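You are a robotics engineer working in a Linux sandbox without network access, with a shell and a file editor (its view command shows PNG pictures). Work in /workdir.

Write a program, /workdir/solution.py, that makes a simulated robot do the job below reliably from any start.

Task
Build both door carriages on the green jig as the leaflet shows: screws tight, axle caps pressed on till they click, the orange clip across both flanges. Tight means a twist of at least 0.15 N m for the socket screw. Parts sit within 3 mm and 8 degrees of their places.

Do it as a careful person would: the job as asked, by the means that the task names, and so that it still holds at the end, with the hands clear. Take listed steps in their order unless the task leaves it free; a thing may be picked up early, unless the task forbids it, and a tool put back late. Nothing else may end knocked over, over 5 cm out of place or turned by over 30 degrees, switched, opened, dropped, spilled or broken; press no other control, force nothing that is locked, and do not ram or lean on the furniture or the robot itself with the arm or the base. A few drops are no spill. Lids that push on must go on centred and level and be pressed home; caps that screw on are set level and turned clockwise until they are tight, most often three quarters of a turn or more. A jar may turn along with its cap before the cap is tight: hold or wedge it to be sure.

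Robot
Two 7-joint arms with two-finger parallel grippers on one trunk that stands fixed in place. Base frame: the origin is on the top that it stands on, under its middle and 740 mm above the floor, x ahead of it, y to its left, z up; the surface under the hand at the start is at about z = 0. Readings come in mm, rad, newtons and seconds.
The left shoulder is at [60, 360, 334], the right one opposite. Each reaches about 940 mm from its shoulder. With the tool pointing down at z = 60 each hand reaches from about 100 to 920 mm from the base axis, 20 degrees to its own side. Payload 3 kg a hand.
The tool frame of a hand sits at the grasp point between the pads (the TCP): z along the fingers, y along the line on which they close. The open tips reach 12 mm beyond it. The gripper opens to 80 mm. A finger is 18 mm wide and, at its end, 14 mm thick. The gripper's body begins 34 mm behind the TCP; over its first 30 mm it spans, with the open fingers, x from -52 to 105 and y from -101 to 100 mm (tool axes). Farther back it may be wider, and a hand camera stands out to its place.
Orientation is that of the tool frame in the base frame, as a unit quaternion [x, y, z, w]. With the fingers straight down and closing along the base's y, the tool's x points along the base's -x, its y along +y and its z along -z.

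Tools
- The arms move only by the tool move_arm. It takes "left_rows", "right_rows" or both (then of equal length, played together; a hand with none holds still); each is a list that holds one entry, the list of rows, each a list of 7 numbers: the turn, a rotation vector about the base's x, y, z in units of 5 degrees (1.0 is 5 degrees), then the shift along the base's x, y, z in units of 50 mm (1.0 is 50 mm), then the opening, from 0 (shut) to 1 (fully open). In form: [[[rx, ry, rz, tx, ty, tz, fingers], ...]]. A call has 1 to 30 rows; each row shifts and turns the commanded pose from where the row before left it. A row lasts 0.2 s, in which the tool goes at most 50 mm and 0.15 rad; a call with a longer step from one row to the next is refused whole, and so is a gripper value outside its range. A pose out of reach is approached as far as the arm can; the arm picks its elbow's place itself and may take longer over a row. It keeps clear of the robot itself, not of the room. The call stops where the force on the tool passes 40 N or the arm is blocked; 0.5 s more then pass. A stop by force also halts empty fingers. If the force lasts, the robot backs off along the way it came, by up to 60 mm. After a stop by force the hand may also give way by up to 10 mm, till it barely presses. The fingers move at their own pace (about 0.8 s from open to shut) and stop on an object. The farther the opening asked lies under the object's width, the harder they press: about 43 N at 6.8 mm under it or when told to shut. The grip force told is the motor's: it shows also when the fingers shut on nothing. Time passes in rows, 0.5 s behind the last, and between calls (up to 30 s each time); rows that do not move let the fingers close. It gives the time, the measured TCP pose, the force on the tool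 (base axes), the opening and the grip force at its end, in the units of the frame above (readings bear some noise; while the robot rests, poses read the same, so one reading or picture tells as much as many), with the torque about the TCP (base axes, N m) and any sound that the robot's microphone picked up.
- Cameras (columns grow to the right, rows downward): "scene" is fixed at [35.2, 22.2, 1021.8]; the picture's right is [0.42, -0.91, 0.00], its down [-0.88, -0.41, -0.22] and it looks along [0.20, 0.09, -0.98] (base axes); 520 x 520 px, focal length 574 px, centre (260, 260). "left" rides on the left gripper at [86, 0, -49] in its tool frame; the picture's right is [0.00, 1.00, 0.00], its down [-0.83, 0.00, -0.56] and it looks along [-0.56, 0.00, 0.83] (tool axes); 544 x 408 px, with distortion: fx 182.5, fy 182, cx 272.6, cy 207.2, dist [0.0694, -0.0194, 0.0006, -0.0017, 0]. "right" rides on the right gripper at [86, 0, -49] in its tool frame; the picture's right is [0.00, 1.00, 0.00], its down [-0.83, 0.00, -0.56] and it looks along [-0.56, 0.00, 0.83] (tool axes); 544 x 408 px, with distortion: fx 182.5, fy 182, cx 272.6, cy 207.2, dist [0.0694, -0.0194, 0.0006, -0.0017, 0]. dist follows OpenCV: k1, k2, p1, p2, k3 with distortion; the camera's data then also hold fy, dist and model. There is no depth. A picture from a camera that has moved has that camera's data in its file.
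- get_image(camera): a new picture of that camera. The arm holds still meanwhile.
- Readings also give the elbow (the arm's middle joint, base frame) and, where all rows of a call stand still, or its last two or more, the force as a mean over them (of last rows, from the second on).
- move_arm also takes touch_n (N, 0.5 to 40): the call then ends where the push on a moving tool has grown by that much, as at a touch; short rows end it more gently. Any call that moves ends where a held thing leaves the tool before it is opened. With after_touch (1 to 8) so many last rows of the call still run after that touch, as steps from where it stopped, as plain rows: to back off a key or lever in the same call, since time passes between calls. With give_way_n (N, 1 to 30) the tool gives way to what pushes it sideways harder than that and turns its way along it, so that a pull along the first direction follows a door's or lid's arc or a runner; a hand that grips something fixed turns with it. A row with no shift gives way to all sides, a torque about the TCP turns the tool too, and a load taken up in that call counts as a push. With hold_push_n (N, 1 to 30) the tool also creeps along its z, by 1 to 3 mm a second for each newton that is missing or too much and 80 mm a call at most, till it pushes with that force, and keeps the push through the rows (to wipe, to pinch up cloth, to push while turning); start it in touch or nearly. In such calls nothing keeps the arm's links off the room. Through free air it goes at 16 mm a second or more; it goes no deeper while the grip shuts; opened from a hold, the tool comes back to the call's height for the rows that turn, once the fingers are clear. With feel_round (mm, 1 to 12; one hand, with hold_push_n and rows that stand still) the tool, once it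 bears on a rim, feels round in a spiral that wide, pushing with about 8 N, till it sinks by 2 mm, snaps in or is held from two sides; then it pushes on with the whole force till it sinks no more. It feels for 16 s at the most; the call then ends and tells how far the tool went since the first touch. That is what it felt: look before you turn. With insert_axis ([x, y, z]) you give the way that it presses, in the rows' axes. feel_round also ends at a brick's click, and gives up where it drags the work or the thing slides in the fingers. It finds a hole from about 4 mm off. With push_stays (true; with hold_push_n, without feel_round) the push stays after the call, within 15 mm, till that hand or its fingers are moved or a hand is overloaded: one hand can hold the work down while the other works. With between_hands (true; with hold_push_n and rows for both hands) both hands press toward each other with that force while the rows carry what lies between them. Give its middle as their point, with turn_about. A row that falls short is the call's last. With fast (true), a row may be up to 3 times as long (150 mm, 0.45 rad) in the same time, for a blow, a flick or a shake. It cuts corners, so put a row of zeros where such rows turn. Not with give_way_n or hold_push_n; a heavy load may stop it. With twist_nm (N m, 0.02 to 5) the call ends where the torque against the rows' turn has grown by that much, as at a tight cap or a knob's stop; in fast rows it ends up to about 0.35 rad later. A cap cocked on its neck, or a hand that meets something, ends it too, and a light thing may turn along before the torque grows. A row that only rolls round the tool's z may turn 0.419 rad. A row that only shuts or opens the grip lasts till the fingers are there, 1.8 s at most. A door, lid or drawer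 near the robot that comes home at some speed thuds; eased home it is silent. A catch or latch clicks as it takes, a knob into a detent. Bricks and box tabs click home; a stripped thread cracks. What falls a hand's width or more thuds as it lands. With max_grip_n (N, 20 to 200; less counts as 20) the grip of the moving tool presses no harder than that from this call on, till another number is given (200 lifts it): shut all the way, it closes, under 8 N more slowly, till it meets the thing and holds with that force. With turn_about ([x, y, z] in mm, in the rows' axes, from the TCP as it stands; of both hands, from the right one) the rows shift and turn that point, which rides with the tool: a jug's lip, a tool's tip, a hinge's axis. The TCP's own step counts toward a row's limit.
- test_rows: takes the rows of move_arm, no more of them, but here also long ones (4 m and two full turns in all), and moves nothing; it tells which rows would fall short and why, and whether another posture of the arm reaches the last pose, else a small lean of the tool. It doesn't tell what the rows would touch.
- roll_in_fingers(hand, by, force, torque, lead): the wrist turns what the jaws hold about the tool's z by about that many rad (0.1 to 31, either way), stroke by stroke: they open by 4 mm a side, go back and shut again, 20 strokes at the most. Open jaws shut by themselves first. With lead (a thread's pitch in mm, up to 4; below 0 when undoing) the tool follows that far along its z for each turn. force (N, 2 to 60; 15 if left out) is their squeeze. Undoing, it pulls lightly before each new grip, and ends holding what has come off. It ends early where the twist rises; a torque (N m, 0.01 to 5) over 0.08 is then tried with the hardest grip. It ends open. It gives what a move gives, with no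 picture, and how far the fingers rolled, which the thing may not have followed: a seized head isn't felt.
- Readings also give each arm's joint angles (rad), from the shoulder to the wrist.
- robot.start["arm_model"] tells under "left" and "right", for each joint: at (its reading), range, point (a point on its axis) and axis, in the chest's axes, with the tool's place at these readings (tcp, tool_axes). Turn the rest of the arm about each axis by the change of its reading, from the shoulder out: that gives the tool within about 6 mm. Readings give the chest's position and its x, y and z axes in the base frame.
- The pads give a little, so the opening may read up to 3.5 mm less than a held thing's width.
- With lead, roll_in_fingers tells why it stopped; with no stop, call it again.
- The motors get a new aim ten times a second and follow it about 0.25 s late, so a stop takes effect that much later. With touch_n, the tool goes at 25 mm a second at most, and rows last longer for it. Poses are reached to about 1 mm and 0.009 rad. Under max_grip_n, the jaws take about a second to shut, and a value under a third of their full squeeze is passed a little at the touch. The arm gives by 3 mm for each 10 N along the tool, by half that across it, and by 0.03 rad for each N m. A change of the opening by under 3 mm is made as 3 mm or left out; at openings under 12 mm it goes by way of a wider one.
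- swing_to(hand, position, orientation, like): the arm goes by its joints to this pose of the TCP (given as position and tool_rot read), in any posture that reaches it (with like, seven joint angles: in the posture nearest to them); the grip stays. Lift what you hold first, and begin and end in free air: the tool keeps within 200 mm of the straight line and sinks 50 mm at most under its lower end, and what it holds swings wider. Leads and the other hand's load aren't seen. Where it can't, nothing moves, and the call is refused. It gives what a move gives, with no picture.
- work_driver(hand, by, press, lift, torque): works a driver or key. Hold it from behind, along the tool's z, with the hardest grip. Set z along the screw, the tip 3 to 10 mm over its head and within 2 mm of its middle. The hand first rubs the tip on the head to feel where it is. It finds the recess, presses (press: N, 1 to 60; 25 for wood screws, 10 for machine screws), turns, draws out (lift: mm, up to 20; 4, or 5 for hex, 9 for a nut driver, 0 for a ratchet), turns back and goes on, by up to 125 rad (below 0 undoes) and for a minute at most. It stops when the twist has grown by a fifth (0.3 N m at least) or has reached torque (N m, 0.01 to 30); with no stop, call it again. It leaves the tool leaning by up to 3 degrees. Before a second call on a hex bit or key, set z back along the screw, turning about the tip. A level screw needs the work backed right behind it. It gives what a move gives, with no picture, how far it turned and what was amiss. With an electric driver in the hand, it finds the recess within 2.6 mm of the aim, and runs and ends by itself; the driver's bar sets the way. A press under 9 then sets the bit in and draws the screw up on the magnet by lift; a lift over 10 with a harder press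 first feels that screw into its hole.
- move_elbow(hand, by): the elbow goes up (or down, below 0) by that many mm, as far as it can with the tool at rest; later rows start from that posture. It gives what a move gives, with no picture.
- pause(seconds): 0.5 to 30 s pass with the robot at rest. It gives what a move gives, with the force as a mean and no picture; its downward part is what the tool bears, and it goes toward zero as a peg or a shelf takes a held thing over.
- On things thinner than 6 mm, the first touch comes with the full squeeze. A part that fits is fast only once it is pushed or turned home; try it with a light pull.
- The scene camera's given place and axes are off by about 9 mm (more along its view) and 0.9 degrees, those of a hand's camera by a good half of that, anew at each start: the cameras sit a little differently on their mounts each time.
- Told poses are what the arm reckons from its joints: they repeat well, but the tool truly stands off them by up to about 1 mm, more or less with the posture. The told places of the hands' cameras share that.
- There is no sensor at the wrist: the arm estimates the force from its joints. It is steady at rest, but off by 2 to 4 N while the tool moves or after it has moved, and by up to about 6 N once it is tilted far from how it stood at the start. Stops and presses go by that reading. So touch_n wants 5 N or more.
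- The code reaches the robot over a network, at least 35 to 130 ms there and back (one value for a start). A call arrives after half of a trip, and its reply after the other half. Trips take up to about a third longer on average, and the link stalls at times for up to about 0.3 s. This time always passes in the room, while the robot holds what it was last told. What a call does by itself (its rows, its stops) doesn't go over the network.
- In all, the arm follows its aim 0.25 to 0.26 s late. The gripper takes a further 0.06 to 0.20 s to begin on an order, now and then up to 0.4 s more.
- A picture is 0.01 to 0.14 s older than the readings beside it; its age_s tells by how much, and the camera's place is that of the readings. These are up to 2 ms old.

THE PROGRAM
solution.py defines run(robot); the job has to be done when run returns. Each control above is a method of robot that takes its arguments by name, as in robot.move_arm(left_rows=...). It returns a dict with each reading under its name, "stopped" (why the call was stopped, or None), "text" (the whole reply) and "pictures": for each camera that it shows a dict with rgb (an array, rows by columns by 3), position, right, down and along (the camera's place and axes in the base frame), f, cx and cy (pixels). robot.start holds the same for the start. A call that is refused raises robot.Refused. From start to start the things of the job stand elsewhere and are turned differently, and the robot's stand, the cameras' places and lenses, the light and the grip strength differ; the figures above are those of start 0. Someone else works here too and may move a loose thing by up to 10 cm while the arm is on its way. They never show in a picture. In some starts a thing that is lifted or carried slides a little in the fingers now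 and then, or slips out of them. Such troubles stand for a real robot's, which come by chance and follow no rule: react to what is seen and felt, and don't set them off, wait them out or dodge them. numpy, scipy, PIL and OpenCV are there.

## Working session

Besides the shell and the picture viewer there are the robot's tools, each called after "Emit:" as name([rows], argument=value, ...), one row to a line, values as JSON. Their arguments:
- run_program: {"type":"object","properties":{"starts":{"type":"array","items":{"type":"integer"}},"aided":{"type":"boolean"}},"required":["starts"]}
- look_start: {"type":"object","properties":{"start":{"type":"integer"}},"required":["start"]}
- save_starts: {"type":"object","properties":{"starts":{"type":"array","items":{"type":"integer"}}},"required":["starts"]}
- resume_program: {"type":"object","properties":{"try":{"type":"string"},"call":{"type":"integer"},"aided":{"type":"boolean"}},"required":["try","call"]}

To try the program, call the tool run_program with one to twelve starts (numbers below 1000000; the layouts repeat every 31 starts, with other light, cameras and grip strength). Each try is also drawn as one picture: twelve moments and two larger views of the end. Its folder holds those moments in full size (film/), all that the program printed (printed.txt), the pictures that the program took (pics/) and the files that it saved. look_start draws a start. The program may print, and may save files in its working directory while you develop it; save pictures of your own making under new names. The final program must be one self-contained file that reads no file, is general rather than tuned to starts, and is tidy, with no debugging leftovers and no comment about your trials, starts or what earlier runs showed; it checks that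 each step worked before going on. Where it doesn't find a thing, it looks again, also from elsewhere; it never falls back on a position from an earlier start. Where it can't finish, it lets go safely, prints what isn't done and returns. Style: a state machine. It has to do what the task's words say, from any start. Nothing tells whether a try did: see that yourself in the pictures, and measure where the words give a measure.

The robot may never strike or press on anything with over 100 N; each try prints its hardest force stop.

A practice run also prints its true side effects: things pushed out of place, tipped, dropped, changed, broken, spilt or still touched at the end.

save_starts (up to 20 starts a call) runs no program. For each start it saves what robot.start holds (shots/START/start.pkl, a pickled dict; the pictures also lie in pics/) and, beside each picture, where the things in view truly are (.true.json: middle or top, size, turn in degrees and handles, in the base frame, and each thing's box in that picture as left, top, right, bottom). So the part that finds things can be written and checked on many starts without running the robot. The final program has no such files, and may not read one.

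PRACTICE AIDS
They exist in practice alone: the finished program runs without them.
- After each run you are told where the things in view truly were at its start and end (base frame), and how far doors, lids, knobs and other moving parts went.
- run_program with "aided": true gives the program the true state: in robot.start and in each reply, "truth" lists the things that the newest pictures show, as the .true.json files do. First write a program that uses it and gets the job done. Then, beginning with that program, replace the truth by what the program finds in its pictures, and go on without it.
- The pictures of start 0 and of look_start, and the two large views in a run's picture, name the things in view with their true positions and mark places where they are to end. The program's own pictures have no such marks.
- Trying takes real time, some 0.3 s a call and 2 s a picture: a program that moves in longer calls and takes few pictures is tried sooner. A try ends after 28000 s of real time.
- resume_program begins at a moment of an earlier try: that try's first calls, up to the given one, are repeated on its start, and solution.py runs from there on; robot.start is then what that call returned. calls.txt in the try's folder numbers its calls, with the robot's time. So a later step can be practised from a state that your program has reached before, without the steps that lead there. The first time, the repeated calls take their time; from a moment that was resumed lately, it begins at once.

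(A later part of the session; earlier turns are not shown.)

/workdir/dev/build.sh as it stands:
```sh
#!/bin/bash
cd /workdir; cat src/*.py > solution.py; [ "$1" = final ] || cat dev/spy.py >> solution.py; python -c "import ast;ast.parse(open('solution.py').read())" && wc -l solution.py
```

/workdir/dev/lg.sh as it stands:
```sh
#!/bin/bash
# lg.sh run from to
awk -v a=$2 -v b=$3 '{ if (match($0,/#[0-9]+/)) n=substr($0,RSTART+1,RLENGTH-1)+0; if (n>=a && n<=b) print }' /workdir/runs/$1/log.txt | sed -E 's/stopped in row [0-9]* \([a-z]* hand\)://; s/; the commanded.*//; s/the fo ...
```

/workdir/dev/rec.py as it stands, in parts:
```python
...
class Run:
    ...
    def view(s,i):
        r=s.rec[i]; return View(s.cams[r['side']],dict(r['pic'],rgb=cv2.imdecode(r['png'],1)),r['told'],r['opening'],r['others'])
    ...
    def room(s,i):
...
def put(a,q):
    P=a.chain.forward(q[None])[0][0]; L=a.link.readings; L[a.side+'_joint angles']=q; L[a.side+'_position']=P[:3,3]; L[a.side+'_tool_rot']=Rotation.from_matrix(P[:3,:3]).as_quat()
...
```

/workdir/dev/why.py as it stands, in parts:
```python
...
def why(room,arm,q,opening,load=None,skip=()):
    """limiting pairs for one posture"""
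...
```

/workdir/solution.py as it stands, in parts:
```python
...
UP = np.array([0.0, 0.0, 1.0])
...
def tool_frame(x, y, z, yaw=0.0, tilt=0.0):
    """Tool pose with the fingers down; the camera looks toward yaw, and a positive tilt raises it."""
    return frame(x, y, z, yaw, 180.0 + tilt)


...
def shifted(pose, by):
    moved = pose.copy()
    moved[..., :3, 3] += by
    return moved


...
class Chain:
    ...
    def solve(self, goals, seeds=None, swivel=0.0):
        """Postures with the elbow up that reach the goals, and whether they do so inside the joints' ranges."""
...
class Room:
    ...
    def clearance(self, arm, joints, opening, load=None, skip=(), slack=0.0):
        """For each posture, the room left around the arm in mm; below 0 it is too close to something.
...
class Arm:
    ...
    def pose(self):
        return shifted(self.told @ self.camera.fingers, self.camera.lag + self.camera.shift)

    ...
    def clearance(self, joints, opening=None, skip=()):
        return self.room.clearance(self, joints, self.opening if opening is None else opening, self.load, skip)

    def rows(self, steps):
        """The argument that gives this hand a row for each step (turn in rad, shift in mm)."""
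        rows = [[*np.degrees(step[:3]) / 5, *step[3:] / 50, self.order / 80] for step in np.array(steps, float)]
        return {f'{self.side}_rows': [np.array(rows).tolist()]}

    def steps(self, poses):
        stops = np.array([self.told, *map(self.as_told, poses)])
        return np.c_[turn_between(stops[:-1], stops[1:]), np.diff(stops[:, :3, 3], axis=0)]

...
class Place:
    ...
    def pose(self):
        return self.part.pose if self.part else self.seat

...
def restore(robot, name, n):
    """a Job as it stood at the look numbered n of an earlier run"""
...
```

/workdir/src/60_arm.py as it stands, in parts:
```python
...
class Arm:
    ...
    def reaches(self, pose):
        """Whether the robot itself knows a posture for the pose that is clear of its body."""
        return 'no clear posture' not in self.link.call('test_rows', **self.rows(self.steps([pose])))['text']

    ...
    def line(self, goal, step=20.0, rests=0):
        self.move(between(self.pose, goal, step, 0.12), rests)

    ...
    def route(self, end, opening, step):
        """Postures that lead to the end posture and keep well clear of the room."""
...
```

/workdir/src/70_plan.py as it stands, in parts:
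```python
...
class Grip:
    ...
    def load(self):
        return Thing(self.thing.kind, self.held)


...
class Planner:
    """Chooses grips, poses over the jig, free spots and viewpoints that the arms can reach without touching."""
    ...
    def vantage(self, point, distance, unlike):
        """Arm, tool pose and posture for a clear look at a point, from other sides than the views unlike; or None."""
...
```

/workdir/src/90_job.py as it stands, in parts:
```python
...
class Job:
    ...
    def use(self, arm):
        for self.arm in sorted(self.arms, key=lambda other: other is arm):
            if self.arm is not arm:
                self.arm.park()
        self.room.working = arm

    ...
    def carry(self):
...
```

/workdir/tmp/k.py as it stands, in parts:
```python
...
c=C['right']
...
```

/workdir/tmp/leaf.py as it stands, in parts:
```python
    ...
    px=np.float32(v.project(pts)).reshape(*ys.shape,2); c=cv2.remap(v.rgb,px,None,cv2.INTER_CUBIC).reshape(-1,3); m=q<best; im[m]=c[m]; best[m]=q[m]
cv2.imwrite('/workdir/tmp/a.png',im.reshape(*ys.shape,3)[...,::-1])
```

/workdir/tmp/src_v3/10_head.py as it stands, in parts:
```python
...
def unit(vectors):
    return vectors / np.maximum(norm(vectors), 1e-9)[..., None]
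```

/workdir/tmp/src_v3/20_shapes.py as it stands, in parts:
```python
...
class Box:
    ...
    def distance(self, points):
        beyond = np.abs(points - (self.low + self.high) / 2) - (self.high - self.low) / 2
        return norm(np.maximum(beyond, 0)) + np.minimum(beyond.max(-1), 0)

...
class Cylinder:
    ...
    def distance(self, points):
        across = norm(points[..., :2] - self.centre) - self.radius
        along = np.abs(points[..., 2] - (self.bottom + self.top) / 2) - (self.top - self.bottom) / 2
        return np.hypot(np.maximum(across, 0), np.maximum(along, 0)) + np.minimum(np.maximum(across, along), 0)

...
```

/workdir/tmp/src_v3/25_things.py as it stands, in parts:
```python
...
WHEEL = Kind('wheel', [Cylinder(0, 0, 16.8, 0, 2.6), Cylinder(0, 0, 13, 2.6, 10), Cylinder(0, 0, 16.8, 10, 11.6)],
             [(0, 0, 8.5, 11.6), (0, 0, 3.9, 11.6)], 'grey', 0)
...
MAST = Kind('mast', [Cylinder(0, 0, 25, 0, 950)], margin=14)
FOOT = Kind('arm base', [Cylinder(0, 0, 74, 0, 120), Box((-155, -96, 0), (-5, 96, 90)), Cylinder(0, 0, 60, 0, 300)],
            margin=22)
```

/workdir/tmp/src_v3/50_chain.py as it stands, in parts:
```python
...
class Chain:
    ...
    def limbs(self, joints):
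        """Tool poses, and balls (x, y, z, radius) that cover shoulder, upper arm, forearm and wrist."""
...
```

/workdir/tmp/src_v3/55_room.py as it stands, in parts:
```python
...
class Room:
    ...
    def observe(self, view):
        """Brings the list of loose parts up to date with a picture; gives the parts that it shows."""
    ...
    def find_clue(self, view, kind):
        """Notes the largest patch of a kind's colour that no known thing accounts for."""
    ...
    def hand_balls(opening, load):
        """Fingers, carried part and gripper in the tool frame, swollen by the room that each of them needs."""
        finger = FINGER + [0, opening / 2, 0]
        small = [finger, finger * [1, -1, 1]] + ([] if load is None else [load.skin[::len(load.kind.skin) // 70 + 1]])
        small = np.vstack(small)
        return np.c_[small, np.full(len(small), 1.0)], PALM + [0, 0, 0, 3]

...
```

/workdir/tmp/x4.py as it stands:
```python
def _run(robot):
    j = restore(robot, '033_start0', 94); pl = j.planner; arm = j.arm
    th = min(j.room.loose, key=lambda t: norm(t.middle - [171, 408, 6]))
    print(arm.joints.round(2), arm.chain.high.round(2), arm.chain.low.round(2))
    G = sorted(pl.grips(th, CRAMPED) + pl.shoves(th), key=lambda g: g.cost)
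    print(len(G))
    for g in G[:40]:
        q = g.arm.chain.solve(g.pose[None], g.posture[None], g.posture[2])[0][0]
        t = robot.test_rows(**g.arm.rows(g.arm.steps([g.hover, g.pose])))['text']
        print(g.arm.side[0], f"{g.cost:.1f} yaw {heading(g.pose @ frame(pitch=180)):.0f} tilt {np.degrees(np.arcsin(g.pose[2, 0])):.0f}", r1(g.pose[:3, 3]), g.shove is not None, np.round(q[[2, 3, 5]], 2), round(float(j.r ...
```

```bash
cd /workdir; dev/lg.sh 033_start6 60 185 | grep -v "refit\|look\|^== CHOOSE\|RECOVER" | cut -c1-150 | awk '/^ #/{if(p)last=$0; else print; p=1; next} {if(last)print last; last=""; p=0; print}' | head -120
```

```text
 #60 110.7 r n=3  at [201.2,196.9,42.1] F[-0.1,0.1,-3.4] op 3.8 
== CARRY left bracket #60
 #61 114.5 r n=14  at [239.3,250.8,58.4] F[0.7,-1,-3.8] op 3.8 
 XX forced drop bracket [250.2,220.5,51.3]
 #62 115.5 r n=2  at [246.6,253.1,64.2] F[-0.2,-1.8,0.9] op 10.9 
 #63 116.5 r n=1  at [246.6,253.1,64.1] F[0.6,-0.6,-0.4] op 0.0 
 !! TROUBLE the part left the fingers
 #64 117.7 r n=1  at [246.6,253.1,64.1] F[0.7,-0.5,-0.4] op 20.0 
 #65 119.3 r n=5  at [246.5,253,114] F[0.7,-1.1,-1.6] op 20.0 
== SEARCH left bracket #65
 #66 122.0 r n=10  at [212.5,194.2,151.7] F[4.1,0.1,-1.9] op 80.0 
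== INSPECT left bracket #67
 #68 124.4 r n=6  at [191.3,185.5,95.7] F[2.6,0.4,-1.3] op 80.0 
 #73 132.6 swing r n=0  at [263,217,114] F[-0.1,-0.1,-0.5] op 80.0 
 locate bracket [243.5,214.7,27.1] tilt 14 out 0.87 sup 0.55 shown 1.00 TRUE d=[-0.5,1.3,0.9] yaw=-159.0 tilt=14
 grip bracket [243.5,214.7,27.1] right direct=False yaw -161 tilt -0 shove False astray True at [13,38.6,38.7] w 4 op 19.0 cost 5.5 cpu 1.2
== APPROACH left bracket #74
 #75 137.5 r n=5  at [256.9,254,93.6] F[0,-0.2,0.7] op 19.0 
== PICK left bracket #76
 #77 139.0 r n=3  at [257.1,254,63.1] F[-0.4,-0.4,-0.2] op 19.0 
 #81 143.3 r n=3  at [257.3,253.5,59.8] F[2.3,-0.2,-3.8] op 3.8 
== STAGE left bracket #81
 #83 146.6 r n=11  at [159.5,171.2,47.1] F[1.6,-0.5,-3.4] op 3.8 
 #87 151.6 r n=4  at [161.2,170.5,61.4] F[0.2,-0.4,-0.9] op 18.9 
== INSPECT left bracket #87
 #88 155.8 r n=17  at [111.9,42.2,278.3] F[0.9,-1.6,-1.8] op 80.0 
 #97 174.3 swing r n=0  at [145.6,130.4,114.4] F[0.6,-0.1,-1.2] op 80.0 
 locate bracket [130.1,139.1,12.6] tilt 0 out 0.93 sup 0.63 shown 1.00 TRUE d=[-0.1,0.9,0.4] yaw=-180.0 tilt=0
 grip bracket [130.1,139.1,13] right direct=True yaw -180 tilt -0 shove False astray False at [0,-31.5,20.5] w 4 op 19.0 cost 3.8 cpu 0.3
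== APPROACH left bracket #98
 #99 178.5 r n=6  at [130.2,169.6,76] F[0.1,-1.1,-0.7] op 18.6 
== PICK left bracket #100
 #101 179.5 r n=3  at [130,170.3,74.8] F[1.3,-0.1,1] op 18.6 
 !! TROUBLE the right arm fell short
 #102 181.1 r n=5  at [130.3,170.3,124.7] F[2.7,-1.1,-1.7] op 18.6 
== INSPECT left bracket #102
 #103 184.3 r n=11  at [112.4,109.6,109.2] F[3.2,0.1,-1] op 80.0 
 #109 199.9 r n=14  at [145.4,131.1,114.3] F[-0.1,-0.1,-1] op 80.0 
 locate bracket [130.3,139,12.6] tilt 0 out 0.93 sup 0.64 shown 1.00 TRUE d=[-0.3,1,0.4] yaw=-180.0 tilt=0
 grip bracket [130.3,139,13] right direct=True yaw 0 tilt -0 shove False astray False at [0,-31.5,20.5] w 4 op 19.0 cost 4.2 cpu 0.3
== APPROACH left bracket #110
 #111 207.2 r n=23  at [130.1,167.8,77.4] F[1.7,-0.5,0.3] op 18.6 
 #112 207.9 r n=3  at [130.3,167.7,77.4] F[1.7,-0.4,0.3] op 18.6 
 !! TROUBLE the right arm fell short
 #113 209.6 r n=5  at [131.4,167.1,127.2] F[0.4,-0.9,-1.3] op 18.6 
== INSPECT left bracket #113
 #114 211.0 r n=4  at [165.2,140.3,110.2] F[-0.5,-1.2,0] op 80.0 
 #118 218.3 r n=10  at [148.3,140,114.2] F[0.9,-2,-1.5] op 80.0 
 locate bracket [130.4,139,12.6] tilt 0 out 0.92 sup 0.65 shown 1.00 TRUE d=[-0.4,1,0.4] yaw=-180.0 tilt=0
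 grip bracket [130.4,139,13] right direct=True yaw -180 tilt -0 shove False astray False at [0,-31.5,20.5] w 4 op 19.0 cost 10.7 cpu 0.3
== APPROACH left bracket #119
 #120 222.2 r n=4  at [131.5,169.4,77.1] F[1.2,-0.4,0.9] op 18.7 
== PICK left bracket #121
 #122 223.4 r n=3  at [130.6,170.7,63.6] F[0.5,-0.1,0] op 18.7 
 !! TROUBLE the right arm fell short
 #123 225.0 r n=5  at [131,170.1,113.4] F[0.7,-1.3,-1.1] op 18.7 
== INSPECT left bracket #123
 #124 228.2 r n=11  at [112.6,109.9,109.9] F[1.7,-0.7,-1.4] op 80.0 
 #131 244.1 swing r n=0  at [145.5,131,114.4] F[2,-0.5,-1.3] op 80.0 
 locate bracket [130.1,139,12.7] tilt 0 out 0.93 sup 0.63 shown 1.00 TRUE d=[-0.1,1,0.3] yaw=-180.0 tilt=0
 grip bracket [130.1,139,13] right direct=True yaw 0 tilt -0 shove False astray False at [0,-31.5,20.5] w 4 op 19.0 cost 11.3 cpu 0.4
== APPROACH left bracket #132
 #133 251.5 r n=21  at [131.9,167.4,79.8] F[0.3,-1.8,0.5] op 19.0 
 !! TROUBLE the right arm fell short
 #134 253.1 r n=5  at [132.5,167.4,129.9] F[-0.1,-0.9,-2.1] op 19.0 
== INSPECT left bracket #134
 #135 254.7 r n=5  at [165,140.7,109.4] F[0.7,-1.8,-1] op 79.8 
 #139 262.9 r n=14  at [145.3,148.2,113.6] F[-1.2,-0.6,-1.6] op 79.8 
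 locate bracket [130.3,139.1,13] tilt 1 out 0.89 sup 0.64 shown 1.00 TRUE d=[-0.3,0.9,0] yaw=-180.0 tilt=0
 grip bracket [130.3,139.1,13] right direct=True yaw -180 tilt -0 shove False astray False at [0,-31.5,20.5] w 4 op 19.0 cost 17.7 cpu 0.3
== APPROACH left bracket #140
 #141 266.9 r n=7  at [133.4,169.7,77.8] F[0.5,-2.4,0.3] op 19.0 
 #142 267.7 r n=2  at [133.5,169.7,77.7] F[1.7,-2.1,-0.2] op 19.0 
 !! TROUBLE the right arm fell short
 #143 269.3 r n=5  at [133.2,169.7,128] F[1.2,-0.4,-1.7] op 19.0 
== INSPECT left bracket #143
 #144 271.8 r n=8  at [136.2,110.5,108.8] F[2.8,0.1,-0.8] op 80.0 
 #153 290.0 swing r n=0  at [145.7,131,114.4] F[0.2,-0.3,-0.4] op 80.0 
 locate bracket [130.1,139,12.6] tilt 0 out 0.93 sup 0.61 shown 1.00 TRUE d=[-0.1,1,0.4] yaw=-180.0 tilt=0
 grip bracket [130.1,139,13] right direct=True yaw 0 tilt -0 shove False astray False at [0,-31.5,20.5] w 4 op 19.0 cost 18.3 cpu 0.3
== APPROACH left bracket #154
 #155 297.0 r n=21  at [131,167.4,80.1] F[0.3,-1.4,0.5] op 19.4 
 !! TROUBLE the right arm fell short
 #156 298.6 r n=5  at [132,166.6,129.9] F[-0.7,-0.8,-1.7] op 19.4 
== INSPECT left bracket #156
 #157 300.3 r n=5  at [165.3,140.8,109.7] F[-1.4,-1.2,-0.3] op 80.0 
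 #161 308.4 r n=14  at [146.4,148.3,113.8] F[-2.2,-1.4,-0.8] op 80.0 
 locate bracket [130.2,139.1,12.7] tilt 0 out 0.90 sup 0.65 shown 1.00 TRUE d=[-0.2,0.9,0.3] yaw=-180.0 tilt=0
 grip bracket [130.2,139.1,13] right direct=True yaw -179 tilt -0 shove False astray False at [0,-31.5,20.5] w 4 op 19.0 cost 24.7 cpu 0.3
== APPROACH left bracket #162
 #163 312.6 r n=7  at [131.8,170,77.1] F[0.2,-1.4,0.2] op 18.9 
== PICK left bracket #164
 #165 313.7 r n=3  at [132.1,170.1,69.5] F[0.7,-0.8,-0.6] op 18.9 
 !! TROUBLE the right arm fell short
 #166 315.3 r n=5  at [131.5,170.3,119.3] F[0.8,-2.4,-1.5] op 18.9 
== INSPECT left bracket #166
 #167 320.5 r n=21  at [168.3,155.4,144.7] F[0.5,0.6,-0.7] op 79.7 
 #176 338.7 swing r n=0  at [144.7,131.1,114.6] F[0.8,0,-1.9] op 79.7 
 locate bracket [130.1,139.2,12.8] tilt 0 out 0.93 sup 0.63 shown 1.00 TRUE d=[-0.1,0.8,0.2] yaw=-180.0 tilt=0
 grip bracket [130.1,139.2,13] right direct=True yaw 0 tilt -0 shove False astray False at [0,-31.5,20.5] w 4 op 19.0 cost 25.4 cpu 0.3
== APPROACH left bracket #177
 #178 345.9 r n=21  at [132.2,167.7,79.4] F[-0.6,-0.9,-0.9] op 18.9 
 !! TROUBLE the right arm fell short
 #179 347.5 r n=5  at [131.9,166.9,128.7] F[-1.3,-1.7,-1.3] op 18.9 
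== INSPECT left bracket #179
 #180 349.1 r n=5  at [166.2,140.7,110.2] F[-1.1,-0.8,-0.1] op 79.8 
 #184 357.3 r n=14  at [145.8,148.1,114.2] F[0.2,-1.1,-0.3] op 79.8 
 locate bracket [130.3,139.1,12.6] tilt 0 out 0.90 sup 0.66 shown 1.00 TRUE d=[-0.3,0.9,0.4] yaw=-180.0 tilt=0
 grip bracket [130.3,139.1,13] right direct=True yaw -180 tilt -0 shove False astray False at [0,-31.5,20.5] w 4 op 19.0 cost 31.7 cpu 0.3
== APPROACH left bracket #185
```

```bash
cd /workdir; cat > dev/brief.sh <<'E'
#!/bin/bash
# brief.sh run from to : states, grips, troubles
/workdir/dev/lg.sh $1 $2 $3 | grep "^==\|grip \|TROUBLE\|locate\|XX\|REFUSED" | grep -v "^== CHOOSE\|^== RECOVER" | sed -E 's/^== ([A-Z]+) .* (#[0-9]+)$/\1\2/; s/ shove False//; s/ astray False//; s/ cpu [0-9.]+//' | awk '/^[A-Z]+#/{printf "%s ", $0; n=1; next} {if(n)print ""; n=0; print}'; echo
E
chmod +x dev/brief.sh; dev/brief.sh 033_start10 50 530 | cut -c1-330; grep "  loose" runs/033_start10/log.txt
```

```text
 grip bracket [255.3,464.9,13] left direct=False yaw 75 tilt 22 at [1.5,-31.5,20.5] w 4 op 19.0 cost 5.4
APPROACH#50 PICK#52 STAGE#57 
 grip bracket [150,180.6,13] right direct=True yaw 180 tilt -0 at [0,-31.5,20.5] w 4 op 19.0 cost 4.0
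APPROACH#63 PICK#69 CARRY#74 FIT#79 CHECK#85 
 grip bracket [244.9,306.6,13] right direct=False yaw 8 tilt 22 at [1.5,-31.5,20.5] w 4 op 19.0 cost 6.3
APPROACH#86 PICK#90 STAGE#96 
 grip bracket [250,260,13] right direct=True yaw -150 tilt -0 at [0,-31.5,20.5] w 4 op 19.0 cost 1.2
APPROACH#102 PICK#105 CARRY#112 FIT#117 CHECK#124 
 grip block [235.4,61.5,11] right direct=True yaw 115 tilt -0 at [0,14,16] w 22 op 29.0 cost 11.5
APPROACH#125 PICK#127 CARRY#133 FIT#136 CHECK#141 
 grip block [195.2,-224.7,11] left direct=True yaw -61 tilt -11 at [0,14.8,16] w 22 op 37.0 cost 14.4
APPROACH#142 PICK#150 CARRY#155 
 XX forced drop block [194.5,-222.8,105.9]
 !! TROUBLE the part left the fingers
SEARCH#159 INSPECT#161 
 locate block [196.5,-222,10.8] tilt 1 out 0.90 sup 0.72 shown 1.00 TRUE d=[-0.5,-1,0.2] yaw=28.0 tilt=0
 grip block [196.5,-222,11] left direct=True yaw 118 tilt 11 at [0,14.8,16] w 22 op 37.0 cost 9.0
APPROACH#168 PICK#170 CARRY#177 FIT#186 CHECK#191 
 grip screw [466,-217.8,5.4] left direct=False yaw -33 tilt 0 at [21.6,0,14.2] w 13 op 28.0 cost 1.5
APPROACH#192 PICK#194 STAGE#199 
 grip screw [250,-239.3,5.4] right direct=True yaw -60 tilt 41 at [24.2,0,16.7] w 13 op 28.0 cost 4.3
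APPROACH#205 PICK#210 CARRY#215 
 XX forced drop screw [310.9,55.9,95.7]
 !! TROUBLE the part left the fingers
SEARCH#221 SEARCH#223 INSPECT#225 
 locate screw [309.9,56.2,52.6] tilt 177 out 0.40 sup 0.53 shown 1.00 TRUE d=[0.1,-1.2,-17.6] yaw=18.0 tilt=0
SEARCH#232 SEARCH#234 SEARCH#236 SEARCH#238 INSPECT#240 
 locate screw [310.1,55.7,34.2] tilt 2 out 0.41 sup 0.69 shown 1.00 TRUE d=[-0.1,-0.7,0.8] yaw=18.0 tilt=0
SEARCH#246 INSPECT#248 
 locate screw [310.4,55.9,34.2] tilt 0 out 0.40 sup 0.71 shown 1.00 TRUE d=[-0.4,-0.9,0.8] yaw=18.0 tilt=0
SEARCH#254 SEARCH#256 SEARCH#258 SEARCH#260 SEARCH#262 SEARCH#265 INSPECT#270 
 locate screw [47.4,705.1,58.8] tilt 142 out 0.18 sup 0.18 shown 1.00 TRUE d=[262.6,-650.1,-23.8] yaw=18.0 tilt=0
SEARCH#277 SEARCH#279 SEARCH#281 SEARCH#283 SEARCH#283 INSPECT#285 
 locate screw [423.7,935.3,11.4] tilt 111 out 0.13 sup 0.11 shown 1.00 TRUE d=[-113.7,-880.3,23.6] yaw=18.0 tilt=0
SEARCH#292 SEARCH#294 SEARCH#296 SEARCH#298 SEARCH#302 INSPECT#304 
 locate screw [288.9,123.7,51.2] tilt 29 out 0.26 sup 0.11 shown 0.74 TRUE d=[21.1,-68.7,-16.2] yaw=18.0 tilt=0
SEARCH#310 SEARCH#312 INSPECT#315 
 locate screw [286.6,-111.8,54.1] tilt 119 out 0.26 sup 0.23 shown 0.78 TRUE d=[23.4,166.8,-19.1] yaw=18.0 tilt=0
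SEARCH#323 SEARCH#325 SEARCH#328 SEARCH#334 SEARCH#336 SEARCH#338 SEARCH#340 SEARCH#342 SEARCH#344 SEARCH#346 
 grip screw [301.6,-363.5,5.4] right direct=False yaw 6 tilt 22 at [23.1,0,16.3] w 13 op 28.0 cost 4.7
APPROACH#346 PICK#348 STAGE#353 
 grip screw [270,-259.3,5.4] right direct=True yaw -0 tilt 41 at [24.2,0,16.7] w 13 op 28.0 cost 1.5
APPROACH#359 PICK#361 CARRY#368 FIT#376 
 !! TROUBLE the screw in the block on the left bracket did not go down
STAGE#385 INSPECT#394 
 locate screw [165.1,-50.7,5.4] tilt 78 out 0.73 sup 0.64 shown 1.00 TRUE d=[-0.1,-0.3,-0.4] yaw=-95.0 tilt=79
 grip screw [165.1,-50.7,5.4] right direct=True yaw 29 tilt 41 at [24.2,0,16.7] w 13 op 28.0 cost 3.2
APPROACH#400 PICK#402 CARRY#409 FIT#413 CHECK#421 
 !! TROUBLE the screw in the block on the left bracket does not sit in its place
SEARCH#425 SEARCH#427 INSPECT#429 
 locate screw [305.5,59.7,34.3] tilt 2 out 0.53 sup 0.66 shown 0.98 TRUE d=[-0.5,-0.7,0.7] yaw=18.0 tilt=0
SEARCH#435 INSPECT#437 
 locate screw [286.9,-75.9,20.2] tilt 61 out 0.07 sup 0.28 shown 1.00 TRUE d=[18.1,134.9,14.8] yaw=18.0 tilt=0
SEARCH#443 INSPECT#445 
 locate screw [313.3,60.6,40.4] tilt 63 out 0.50 sup 0.44 shown 0.60 TRUE d=[-8.3,-1.6,-5.4] yaw=18.0 tilt=0
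 grip screw [305.5,59.7,34.3] right direct=False yaw 24 tilt 34 astray True at [1.4,-0.2,32.4] w 13 op 39.0 cost 34.5
APPROACH#453 PICK#455 STAGE#460 INSPECT#466 
 locate screw [151.3,-59.8,5.5] tilt 80 out 0.75 sup 0.61 shown 1.00 TRUE d=[-0.3,-0.2,-0.5] yaw=65.0 tilt=79
 grip screw [313.3,60.6,40.4] right direct=False yaw 168 tilt -0 astray True at [8.1,-1.7,20.2] w 13 op 28.0 cost 4.2
APPROACH#473 PICK#475 STAGE#480 
 !! TROUBLE the right arm fell short
STAGE#486 
 !! TROUBLE the right arm fell short
STAGE#492 
 !! TROUBLE  the force on the tool passed its limit at 40 N (the readings are from after the stop)
STAGE#496 
 !! TROUBLE the right arm fell short
STAGE#502 
 !! TROUBLE the right arm fell short
STAGE#507 
 !! TROUBLE  the force on the tool passed its limit at 40 N (the readings are from after the stop)
STAGE#510 
 !! TROUBLE the right arm fell short
FINISH#519 
  loose [('cap', [262.4, -336.5, 5.1], 2.1), ('cap', [343.0, -452.5, 5.1], 1.6), ('screw', [300.8, -364.0, 5.4], 1.5), ('clip', [436.8, -108.9, 8.9], 0.9), ('cap', [502.6, -137.5, 5.1], 1.7), ('screw', [466.0, -217.8, 5.4], 1.3), ('block', [235.8, 61.3, 11.0], 1.3), ('block', [195.2, -224.7, 11.0], 1.9), ('cap', [231.5, -81.0, 5.1], 1.3), ('wheel', [169.1, 60.7, 5.8], 2.1), ('wheel', [345.1, 350.4, 5.8], 1.5), ('bracket', [244.9, 306.6, 13.0], 1.7), ('bracket', [255.3, 464.9, 13.0], 1.8), ('wheel', [411.6, 306.4, 5.8], 1.7), ('wheel', [493.1, 410.8, 5.8], 2.1)] missing {}
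```

```bash
cd /workdir; cat > tmp/x5.py <<'E'

def _run(robot):
    j = restore(robot, '033_start6', 100); room = j.room; right, left = j.arms
    room.loose = []; rng = np.random.default_rng(1); out = []
    def batch(arm, foot, n, lo, hi):
        room.working = arm; got = 0
        while got < n:
            a = rng.uniform(-1.9, 0.6) if foot is left.foot else rng.uniform(-1.6, 0.3)
            if foot in room.body: a = rng.uniform(-1.8, 1.8)
            r = rng.uniform(100, 260); c = foot.pose[:3, 3]
            P = tool_frame(c[0] + r * np.cos(a), c[1] + r * np.sin(a), rng.choice([16, 16, 20, 45, 75]), rng.uniform(0, 360), rng.choice([0, 0, 11, -11, 22, -22, 34, 45, 53, -45]))
            q, fine = arm.chain.solve(P[None])
            if not fine[0]: continue
            keep = room.fixtures; room.fixtures = []; jig = room.jig; room.jig = None
            full, rest = room.clearance(arm, q, arm.opening)[0], room.clearance(arm, q, arm.opening, None, [foot])[0]
            room.fixtures = keep; room.jig = jig
            if not (lo < full < hi and rest > full + 4): continue
            t = robot.test_rows(**arm.rows(arm.steps([shifted(P, 150 * UP), P])))['text']; got += 1
            out.append((arm.side, foot.kind.name, P, q[0], arm.opening, full, rest, t))
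    batch(right, left.foot, 260, -8, 24)
    batch(right, room.body[0], 120, -6, 24)
    pickle.dump(out, open('probe.pkl', 'wb'))
E
dev/build.sh; cat tmp/x5.py >> solution.py
```

```text
2431 solution.py
```

Emit:
resume_program(try="033_start6", call=100)

```text
start 6: the program ran to its end; ended at 243 s after 380 calls; force stops 0; side effects: none; picture: runs/035_start6/film.png
truly, at the start (base frame, mm): roller bracket middle [172.0, 183.0, 13.0], turned 119.0 degrees; anti-jump block middle [439.0, 176.0, 11.0], turned -99.0 degrees; door wheel middle [494.0, 413.0, 6.0], turned 77.0 degrees; door wheel middle [294.0, 385.0, 6.0], turned 66.0 degrees; roller bracket middle [210.0, 602.0, 13.0], turned -169.0 degrees; anti-jump block middle [425.0, 18.0, 11.0], turned -130.0 degrees; door wheel middle [465.0, 285.0, 6.0], turned -113.0 degrees; door wheel middle [340.0, 642.0, 6.0], turned -175.0 degrees; pair clip middle [230.0, -139.0, 9.0], turned -19.0 degrees; socket screw middle [200.0, -265.0, 5.0], turned -21.0 degrees; axle cap middle [86.0, -89.0, 6.0], turned -65.0 degrees; axle cap middle [355.0, -64.0, 6.0], turned 64.0 degrees; socket screw middle [494.0, -103.0, 5.0], turned -122.0 degrees; axle cap middle [171.0, -33.0, 6.0], turned 48.0 degrees; axle cap middle [267.0, -251.0, 6.0], turned 65.0 degrees; leaflet middle [641.0, 115.0, 133.0], turned -92.0 degrees
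truly, at the end (base frame, mm): roller bracket middle [130.0, 140.0, 13.0], turned -180.0 degrees; anti-jump block middle [439.0, 176.0, 11.0], turned -99.0 degrees; door wheel middle [494.0, 413.0, 6.0], turned 77.0 degrees; door wheel middle [294.0, 385.0, 6.0], turned 66.0 degrees; roller bracket middle [210.0, 602.0, 13.0], turned -169.0 degrees; anti-jump block middle [425.0, 18.0, 11.0], turned -130.0 degrees; door wheel middle [465.0, 285.0, 6.0], turned -113.0 degrees; door wheel middle [340.0, 642.0, 6.0], turned -175.0 degrees; pair clip middle [230.0, -139.0, 9.0], turned -19.0 degrees; axle cap middle [86.0, -89.0, 6.0], turned -65.0 degrees; axle cap middle [355.0, -64.0, 6.0], turned 64.0 degrees; socket screw middle [494.0, -103.0, 5.0], turned -122.0 degrees; axle cap middle [171.0, -33.0, 6.0], turned 48.0 degrees
clock 179 real 345 cpu 30 calls 100 stage 0 search 0 inspect 0 shove 0 approach 0
```

```bash
cd /workdir; cat > tmp/t22.py <<'E'
import sys; sys.path.insert(0,'/workdir/dev')
from rec import *
import re
O=pickle.load(open('runs/035_start6/probe.pkl','rb'))
R=Run('033_start6'); room,arms=R.room(30); right,left=arms
print(Counter((o[1],re.sub(r'[-\d.]+','#',o[7])[:150]) for o in O).most_common(12))
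for name in ('arm base','post'):
    rows=[o for o in O if o[1]==name]
    for lo in range(-8,24,4):
        r=[o for o in rows if lo<=o[5]<lo+4]
        print(name,lo,len(r),'ok',sum('every row' in o[7] for o in r),'noclear',sum('no clear' in o[7] for o in r))
# nearest ball for failures
foot=left.foot
import matplotlib; matplotlib.use('Agg'); import matplotlib.pyplot as plt
fig,ax=plt.subplots(1,2,figsize=(13,6))
for o in O:
    if o[1]!='arm base': continue
    side,_,P,q,op,full,rest,t=o
    small,palm=room.hand_balls(op,None); H=np.vstack([small,palm]); C=carry(P,H[:,:3]); L=right.chain.limbs(q[None])[1][0]
    C=np.vstack([C,L[:,:3]]); rad=np.r_[H[:,3],L[:,3]+5]
    d=foot.distance(C)-rad; k=d.argmin(); rel=C[k]-foot.pose[:3,3]
    kind='f' if k<len(small) else 'p' if k<len(H) else 'l'
    col='g' if 'every row' in t else 'r' if 'no clear' in t else 'orange'
    ax[0].scatter(np.hypot(*rel[:2])-rad[k],rel[2],c=col,marker={'f':'.','p':'o','l':'x'}[kind])
    u=unit(rel[:2])*(np.hypot(*rel[:2])-rad[k]); ax[1].scatter(*u,c=col,marker={'f':'.','p':'o','l':'x'}[kind])
ax[1].axis('equal'); plt.savefig('tmp/a.png',dpi=80)
E
python tmp/t22.py
```

```text
[(('arm base', "right hand would fall short: row #, # (row #: the arm would meet the robot's body; short by # mm and # rad; another posture of the arm reaches the las"), 98), (('post', 'every row is in reach'), 88), (('arm base', "right hand would fall short: row #, # (row #: the arm would meet the robot's body; short by # mm and # rad; no clear posture reaches the last pose fro"), 53), (('arm base', 'right hand would fall short: row #, # (row #: the arm would meet the other arm; short by # mm and # rad; another posture of the arm reaches the last p'), 35), (('arm base', 'right hand would fall short: row #, # (row #: the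 arm would meet the other arm; short by # mm and # rad; no clear posture reaches the last pose from h'), 27), (('arm base', 'every row is in reach'), 25), (('arm base', 'right hand would fall short: row # (row #: the arm would meet the other arm; short by # mm and # rad; another posture of the arm reaches the last pose'), 17), (('post', 'right hand would fall short: row #, # (row #: joint #, # at its end (# is at the shoulder); short by # mm and # rad; another posture of the arm reache'), 15), (('post', "right hand would fall short: row #, # (row #: the arm would meet the robot's body; short by # mm and # rad; another posture of the arm reaches the las"), 9), (('arm base', "right hand would fall short: row # (row #: the arm would meet the robot's body; short by # mm and # rad; no clear posture reaches the last pose from h"), 4), (('post', 'right hand would fall short: row #, # (row #: the arm would meet the other arm; short by # mm and # rad; another posture of the arm reaches the last p'), 3), (('post', 'right hand would fall short: row #, # (row #: joint # at its end (# is at the shoulder); short by # mm and # rad; another posture of the arm reaches t'), 2)]
arm base -8 50 ok 3 noclear 31
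arm base -4 36 ok 1 noclear 25
arm base 0 41 ok 2 noclear 20
arm base 4 41 ok 2 noclear 7
arm base 8 31 ok 2 noclear 1
arm base 12 20 ok 2 noclear 0
arm base 16 20 ok 7 noclear 0
arm base 20 21 ok 6 noclear 0
post -8 12 ok 8 noclear 0
post -4 17 ok 11 noclear 0
post 0 23 ok 16 noclear 0
post 4 20 ok 13 noclear 0
post 8 17 ok 14 noclear 0
post 12 15 ok 12 noclear 0
post 16 9 ok 9 noclear 0
post 20 7 ok 5 noclear 0Traceback (most recent call last):
  File "/workdir/tmp/t22.py", line 14, in <module>
    import matplotlib; matplotlib.use('Agg'); import matplotlib.pyplot as plt
    ^^^^^^^^^^^^^^^^^
ModuleNotFoundError: No module named 'matplotlib'
```

```bash
cd /workdir; cat > tmp/t22.py <<'E'
import sys; sys.path.insert(0,'/workdir/dev')
from rec import *
O=pickle.load(open('runs/035_start6/probe.pkl','rb'))
R=Run('033_start6'); room,arms=R.room(30); right,left=arms
foot=left.foot; im=np.full((700,1300,3),255,np.uint8)
for x in range(70,130,10): cv2.line(im,((x-70)*10,0),((x-70)*10,700),(220,220,220)); cv2.putText(im,str(x),((x-70)*10,690),0,.4,(0,0,0))
for z in range(0,330,50): cv2.line(im,(0,660-2*z),(600,660-2*z),(220,220,220)); cv2.putText(im,str(z),(0,660-2*z),0,.4,(0,0,0))
cv2.circle(im,(950,300),96*2,(200,200,200)); cv2.circle(im,(950,300),3,(0,0,0))
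for o in O:
    if o[1]!='arm base': continue
    side,_,P,q,op,full,rest,t=o
    small,palm=room.hand_balls(op,None); H=np.vstack([small,palm]); C=carry(P,H[:,:3]); L=right.chain.limbs(q[None])[1][0]
    C=np.vstack([C,L[:,:3]]); rad=np.r_[H[:,3],L[:,3]+5]
    d=foot.distance(C)-rad; k=d.argmin(); rel=C[k]-foot.pose[:3,3]
    kind='f' if k<len(small) else 'p' if k<len(H) else 'l'
    if k>=len(small) and k<len(H) and H[k,0]>70: kind='c'
    col=(255,0,0) if 'no clear' in t else (0,150,0)
    r=np.hypot(*rel[:2])-rad[k]; u=unit(rel[:2])*r
    cv2.putText(im,kind,(int((r-70)*10),int(660-2*rel[2])),0,.45,col,1)
    cv2.putText(im,kind,(int(950+2*u[0]),int(300-2*u[1])),0,.45,col,1)
cv2.imwrite('tmp/a.png',im[...,::-1])
E
python tmp/t22.py
```

```text
(no output)
```

View /workdir/tmp/a.png

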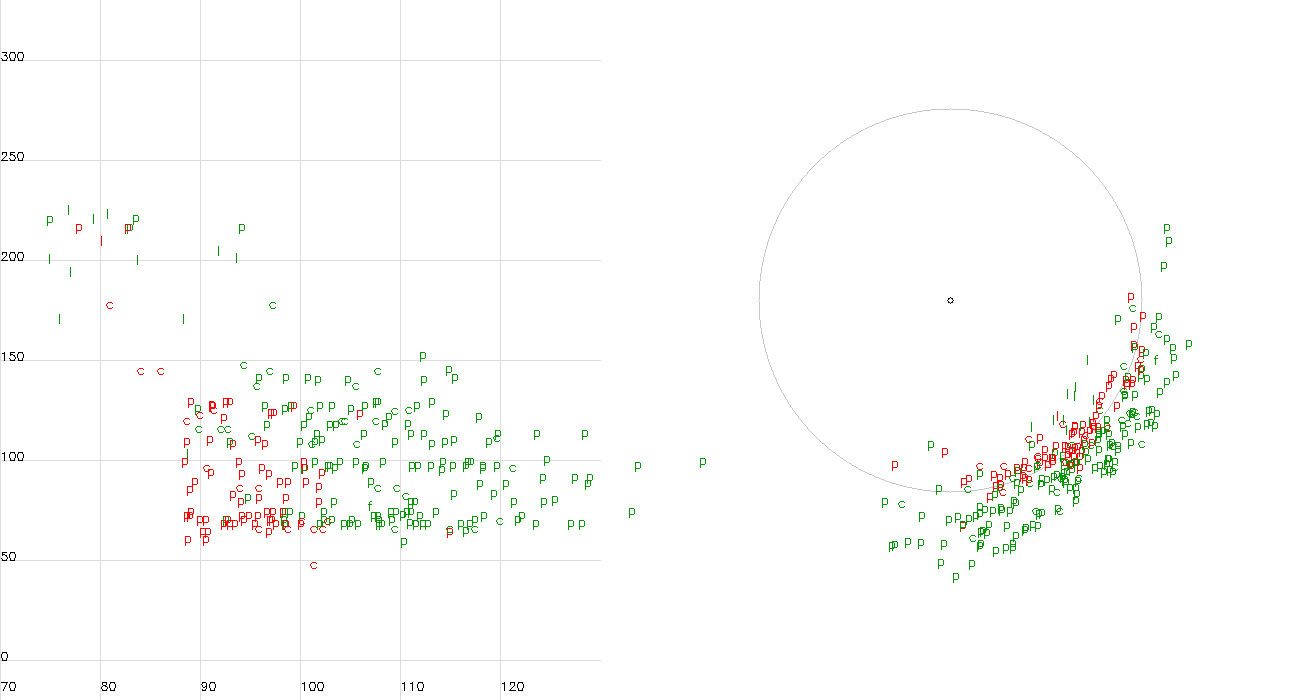

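```bash
cd /workdir; cat dev/why.py; cat > tmp/t23.py <<'E'
import sys; sys.path.insert(0,'/workdir/dev')
from rec import *
from why import why
R=Run('033_start0'); i=len(R.rec)-1; room,arms=R.room(i); right,left=arms; pl=Planner(room); v=R.view(i)
room.observe(v); room.find_clue(v,WHEEL)
print([(t.kind.name,t.middle) for t in room.loose if not t.checked])
clue=next(t for t in room.loose if not t.checked)
put(left,left.parking); room.working=right
for k in range(5):
    arm,pose,q=pl.vantage(clue.middle,130+0.6*clue.kind.radius,[]); pl.spoilt.append(pose)
    print(arm.side,pose[:3,3],q.round(2),arm.clearance(np.array([q,arm.joints]),80),why(room,arm,q,80))
    try: print(len(arm.route(q,80,42)))
    except Blocked as e: print(e)
E
python tmp/t23.py; dev/brief.sh 033_start9 690 927 | cut -c1-300
```

```text
import numpy as np
from sol import *
def why(room,arm,q,opening,load=None,skip=()):
    """limiting pairs for one posture"""
    poses,limbs=arm.chain.limbs(q[None]); small,palm=room.hand_balls(opening,load); hand=np.vstack([small,palm])
    c=np.concatenate([carry(poses,hand[:,:3]),limbs[:,:,:3]],1)[0]; r=np.r_[hand[:,3],limbs[0,:,3]+5]
    def nm(i): return 'finger' if i<len(small) else f'palm{hand[i,:3].round().tolist()}' if i<len(hand) else f'limb{i-len(hand)}'
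    out=[]
    d=c[len(small):,2]-r[len(small):]; out.append((d.min(),'table',nm(len(small)+d.argmin())))
    for t in room.things+room.body+[o.foot for o in room.arms]:
        if t in skip: continue
        d=t.distance(c)-r
        if t is arm.foot: d[len(hand):len(hand)+16]=99
        out.append((d.min(),t.kind.name,nm(d.argmin())))
    P=slice(len(small),len(hand)); ap=norm(c[P,None]-limbs[0,None,:9,:3])-r[P,None]-limbs[0,:9,3]; out.append((ap.min()-16,'self',nm(len(small)+np.unravel_index(ap.argmin(),ap.shape)[0])))
    for o in room.arms:
        if o is not arm:
            b=o.balls(o.parking); ap=norm(c[len(small):,None]-b[:,:3])-r[len(small):,None]-b[:,3]; i,j=np.unravel_index(ap.argmin(),ap.shape); out.append((ap.min()-15,f'other{j}',nm(len(small)+i)))
    return [(round(float(d),1),a,b) for d,a,b in sorted(out)[:2]]
[('wheel', array([-104.7,  -72.1,    5.8]))]
right [-164.4  -72.1   58.8] [ 2.4  0.3 -0.   2.5 -0.5  0.8 -0.3] [25. 30.] [(25.0, 'post', 'palm[90.0, -8.0, -48.0]'), (52.9, 'mast', 'palm[90.0, -8.0, -48.0]')]
no clear way for the right arm
right [-156.4 -102.    58.8] [ 2.4  0.2  0.   2.7 -0.9  0.7 -0.4] [29.4 30. ] [(29.4, 'post', 'palm[90.0, -8.0, -48.0]'), (44.9, 'arm base', 'palm[-15.0, 85.0, -51.0]')]
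no clear way for the right arm
right [-134.5 -123.8   58.8] [ 2.4  0.1  0.   2.9 -1.5  0.5 -0.3] [15.5 30. ] [(15.5, 'arm base', 'palm[-15.0, 85.0, -78.0]'), (34.6, 'post', 'palm[90.0, -8.0, -48.0]')]
no clear way for the right arm
right [-104.7 -131.8   58.8] [ 2.2  0.1  0.   2.9 -2.3  0.4 -0.2] [18.6 30. ] [(18.6, 'arm base', 'palm[-36.0, 25.0, -85.0]'), (39.2, 'post', 'palm[90.0, -8.0, -48.0]')]
no clear way for the right arm
right [-104.7  -70.2   85.6] [ 1.9  0.1  0.   2.8 -1.6  0.1  1.9] [ 4.3 30. ] [(4.3, 'mast', 'limb20'), (16.1, 'post', 'palm[-36.0, 0.0, -56.0]')]
no clear way for the right arm
INSPECT#692 
 locate cap [303.2,230,28.3] tilt 179 out 0.63 sup 0.83 shown 0.98 TRUE d=[0.8,0,-0.3] yaw=-7.0 tilt=180
 grip cap [458.1,25.6,5.1] right direct=True yaw -45 tilt 0 at [0,0,14.5] w 16 op 31.0 cost 0.6
APPROACH#699 PICK#701 CARRY#707 
 XX forced drop cap [462.2,40.9,26.9]
 !! TROUBLE the part left the fingers
SEARCH#712 INSPECT#714 
 locate cap [468.7,51.6,6.1] tilt 180 out 0.84 sup 0.74 shown 1.00 TRUE d=[0.3,0.4,-0.1] yaw=-39.0 tilt=180
 grip cap [468.7,51.6,6.1] right direct=False yaw 58 tilt -22 astray True at [-0.8,-1.3,16.3] w 16 op 31.0 cost 46.7
APPROACH#722 PICK#726 STAGE#733 INSPECT#739 
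 locate cap [446.9,-47.1,7.1] tilt 90 out 0.80 sup 0.68 shown 1.00 TRUE d=[1.1,0.1,0.9] yaw=30.0 tilt=90
 grip cap [446.9,-47.1,7.1] right direct=False yaw 119 tilt -11 astray True at [1.1,-1.9,15.4] w 16 op 31.0 cost 16.5
APPROACH#747 PICK#749 STAGE#754 INSPECT#764 
 locate cap [446.9,-45.8,4.4] tilt 3 out 0.88 sup 0.76 shown 1.00 TRUE d=[0.1,0.8,1.6] yaw=46.0 tilt=0
 grip cap [446.9,-45.8,5.1] right direct=True yaw 143 tilt -0 at [0,0,14.5] w 16 op 31.0 cost 0.6
APPROACH#772 
 grip cap [447.4,-46.5,5.1] right direct=True yaw 150 tilt -0 at [0,0,14.5] w 16 op 31.0 cost 0.4
APPROACH#774 PICK#776 CARRY#782 FIT#785 CHECK#791 
 grip cap [194,-54.7,5.1] right direct=True yaw 105 tilt -0 at [0,0,14.5] w 16 op 31.0 cost 0.8
APPROACH#792 PICK#794 CARRY#800 FIT#805 CHECK#813 
 grip cap [203.6,-98.3,5.1] right direct=True yaw 60 tilt 11 at [0.4,0.7,15.4] w 16 op 31.0 cost 2.9
APPROACH#814 PICK#816 CARRY#822 FIT#825 CHECK#831 
 !! TROUBLE no way to take a cap
INSPECT#832 
 locate cap [303.3,229.6,28.6] tilt 179 out 0.77 sup 0.77 shown 1.00 TRUE d=[0.7,0.4,-0.6] yaw=-7.0 tilt=180
 !! TROUBLE no way to take a cap
INSPECT#839 
 locate cap [303.3,229.7,28.3] tilt 178 out 0.70 sup 0.77 shown 1.00 TRUE d=[0.7,0.3,-0.3] yaw=-7.0 tilt=180
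 !! TROUBLE no way to take a cap
INSPECT#846 
 locate cap [303.3,229.7,28] tilt 178 out 0.70 sup 0.76 shown 1.00 TRUE d=[0.7,0.3,0] yaw=-7.0 tilt=180
 !! TROUBLE no way to take a cap
INSPECT#852 
 locate cap [303.3,229.6,28.3] tilt 178 out 0.70 sup 0.76 shown 1.00 TRUE d=[0.7,0.4,-0.3] yaw=-7.0 tilt=180
 !! TROUBLE no way to take a cap
INSPECT#860 
 locate cap [303.5,229.7,28.3] tilt 178 out 0.75 sup 0.79 shown 1.00 TRUE d=[0.5,0.3,-0.3] yaw=-7.0 tilt=180
 !! TROUBLE no way to take a cap
INSPECT#866 
 locate cap [303.4,229.8,28.3] tilt 177 out 0.69 sup 0.74 shown 1.00 TRUE d=[0.6,0.2,-0.3] yaw=-7.0 tilt=180
 !! TROUBLE no way to take a cap
INSPECT#872 
 locate cap [303.3,229.7,28.2] tilt 178 out 0.70 sup 0.79 shown 1.00 TRUE d=[0.7,0.3,-0.2] yaw=-7.0 tilt=180
 !! TROUBLE no way to take a cap
INSPECT#880 
 locate cap [303.4,229.6,28.5] tilt 179 out 0.77 sup 0.81 shown 1.00 TRUE d=[0.6,0.4,-0.5] yaw=-7.0 tilt=180
 !! TROUBLE no way to take a cap
INSPECT#886 
 locate cap [303.4,229.8,28.2] tilt 178 out 0.71 sup 0.79 shown 1.00 TRUE d=[0.6,0.2,-0.2] yaw=-7.0 tilt=180
 !! TROUBLE no way to take a cap
INSPECT#892 
 locate cap [303.5,229.7,28.2] tilt 179 out 0.76 sup 0.81 shown 1.00 TRUE d=[0.5,0.3,-0.2] yaw=-7.0 tilt=180
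 !! TROUBLE no way to take a cap
INSPECT#898 
 locate cap [303.5,229.7,28.4] tilt 178 out 0.70 sup 0.75 shown 1.00 TRUE d=[0.5,0.3,-0.4] yaw=-7.0 tilt=180
 !! TROUBLE no way to take a cap
INSPECT#904 
 locate cap [303.2,229.7,28.3] tilt 177 out 0.70 sup 0.75 shown 1.00 TRUE d=[0.8,0.3,-0.3] yaw=-7.0 tilt=180
 !! TROUBLE no way to take a cap
INSPECT#910 
 locate cap [303.2,229.9,28.2] tilt 177 out 0.68 sup 0.74 shown 1.00 TRUE d=[0.8,0.1,-0.2] yaw=-7.0 tilt=180
 !! TROUBLE no way to take a cap
INSPECT#918 
 locate cap [303.4,229.6,28.1] tilt 179 out 0.76 sup 0.82 shown 1.00 TRUE d=[0.6,0.4,-0.1] yaw=-7.0 tilt=180
 !! TROUBLE no way to take a cap
FINISH#924 
```

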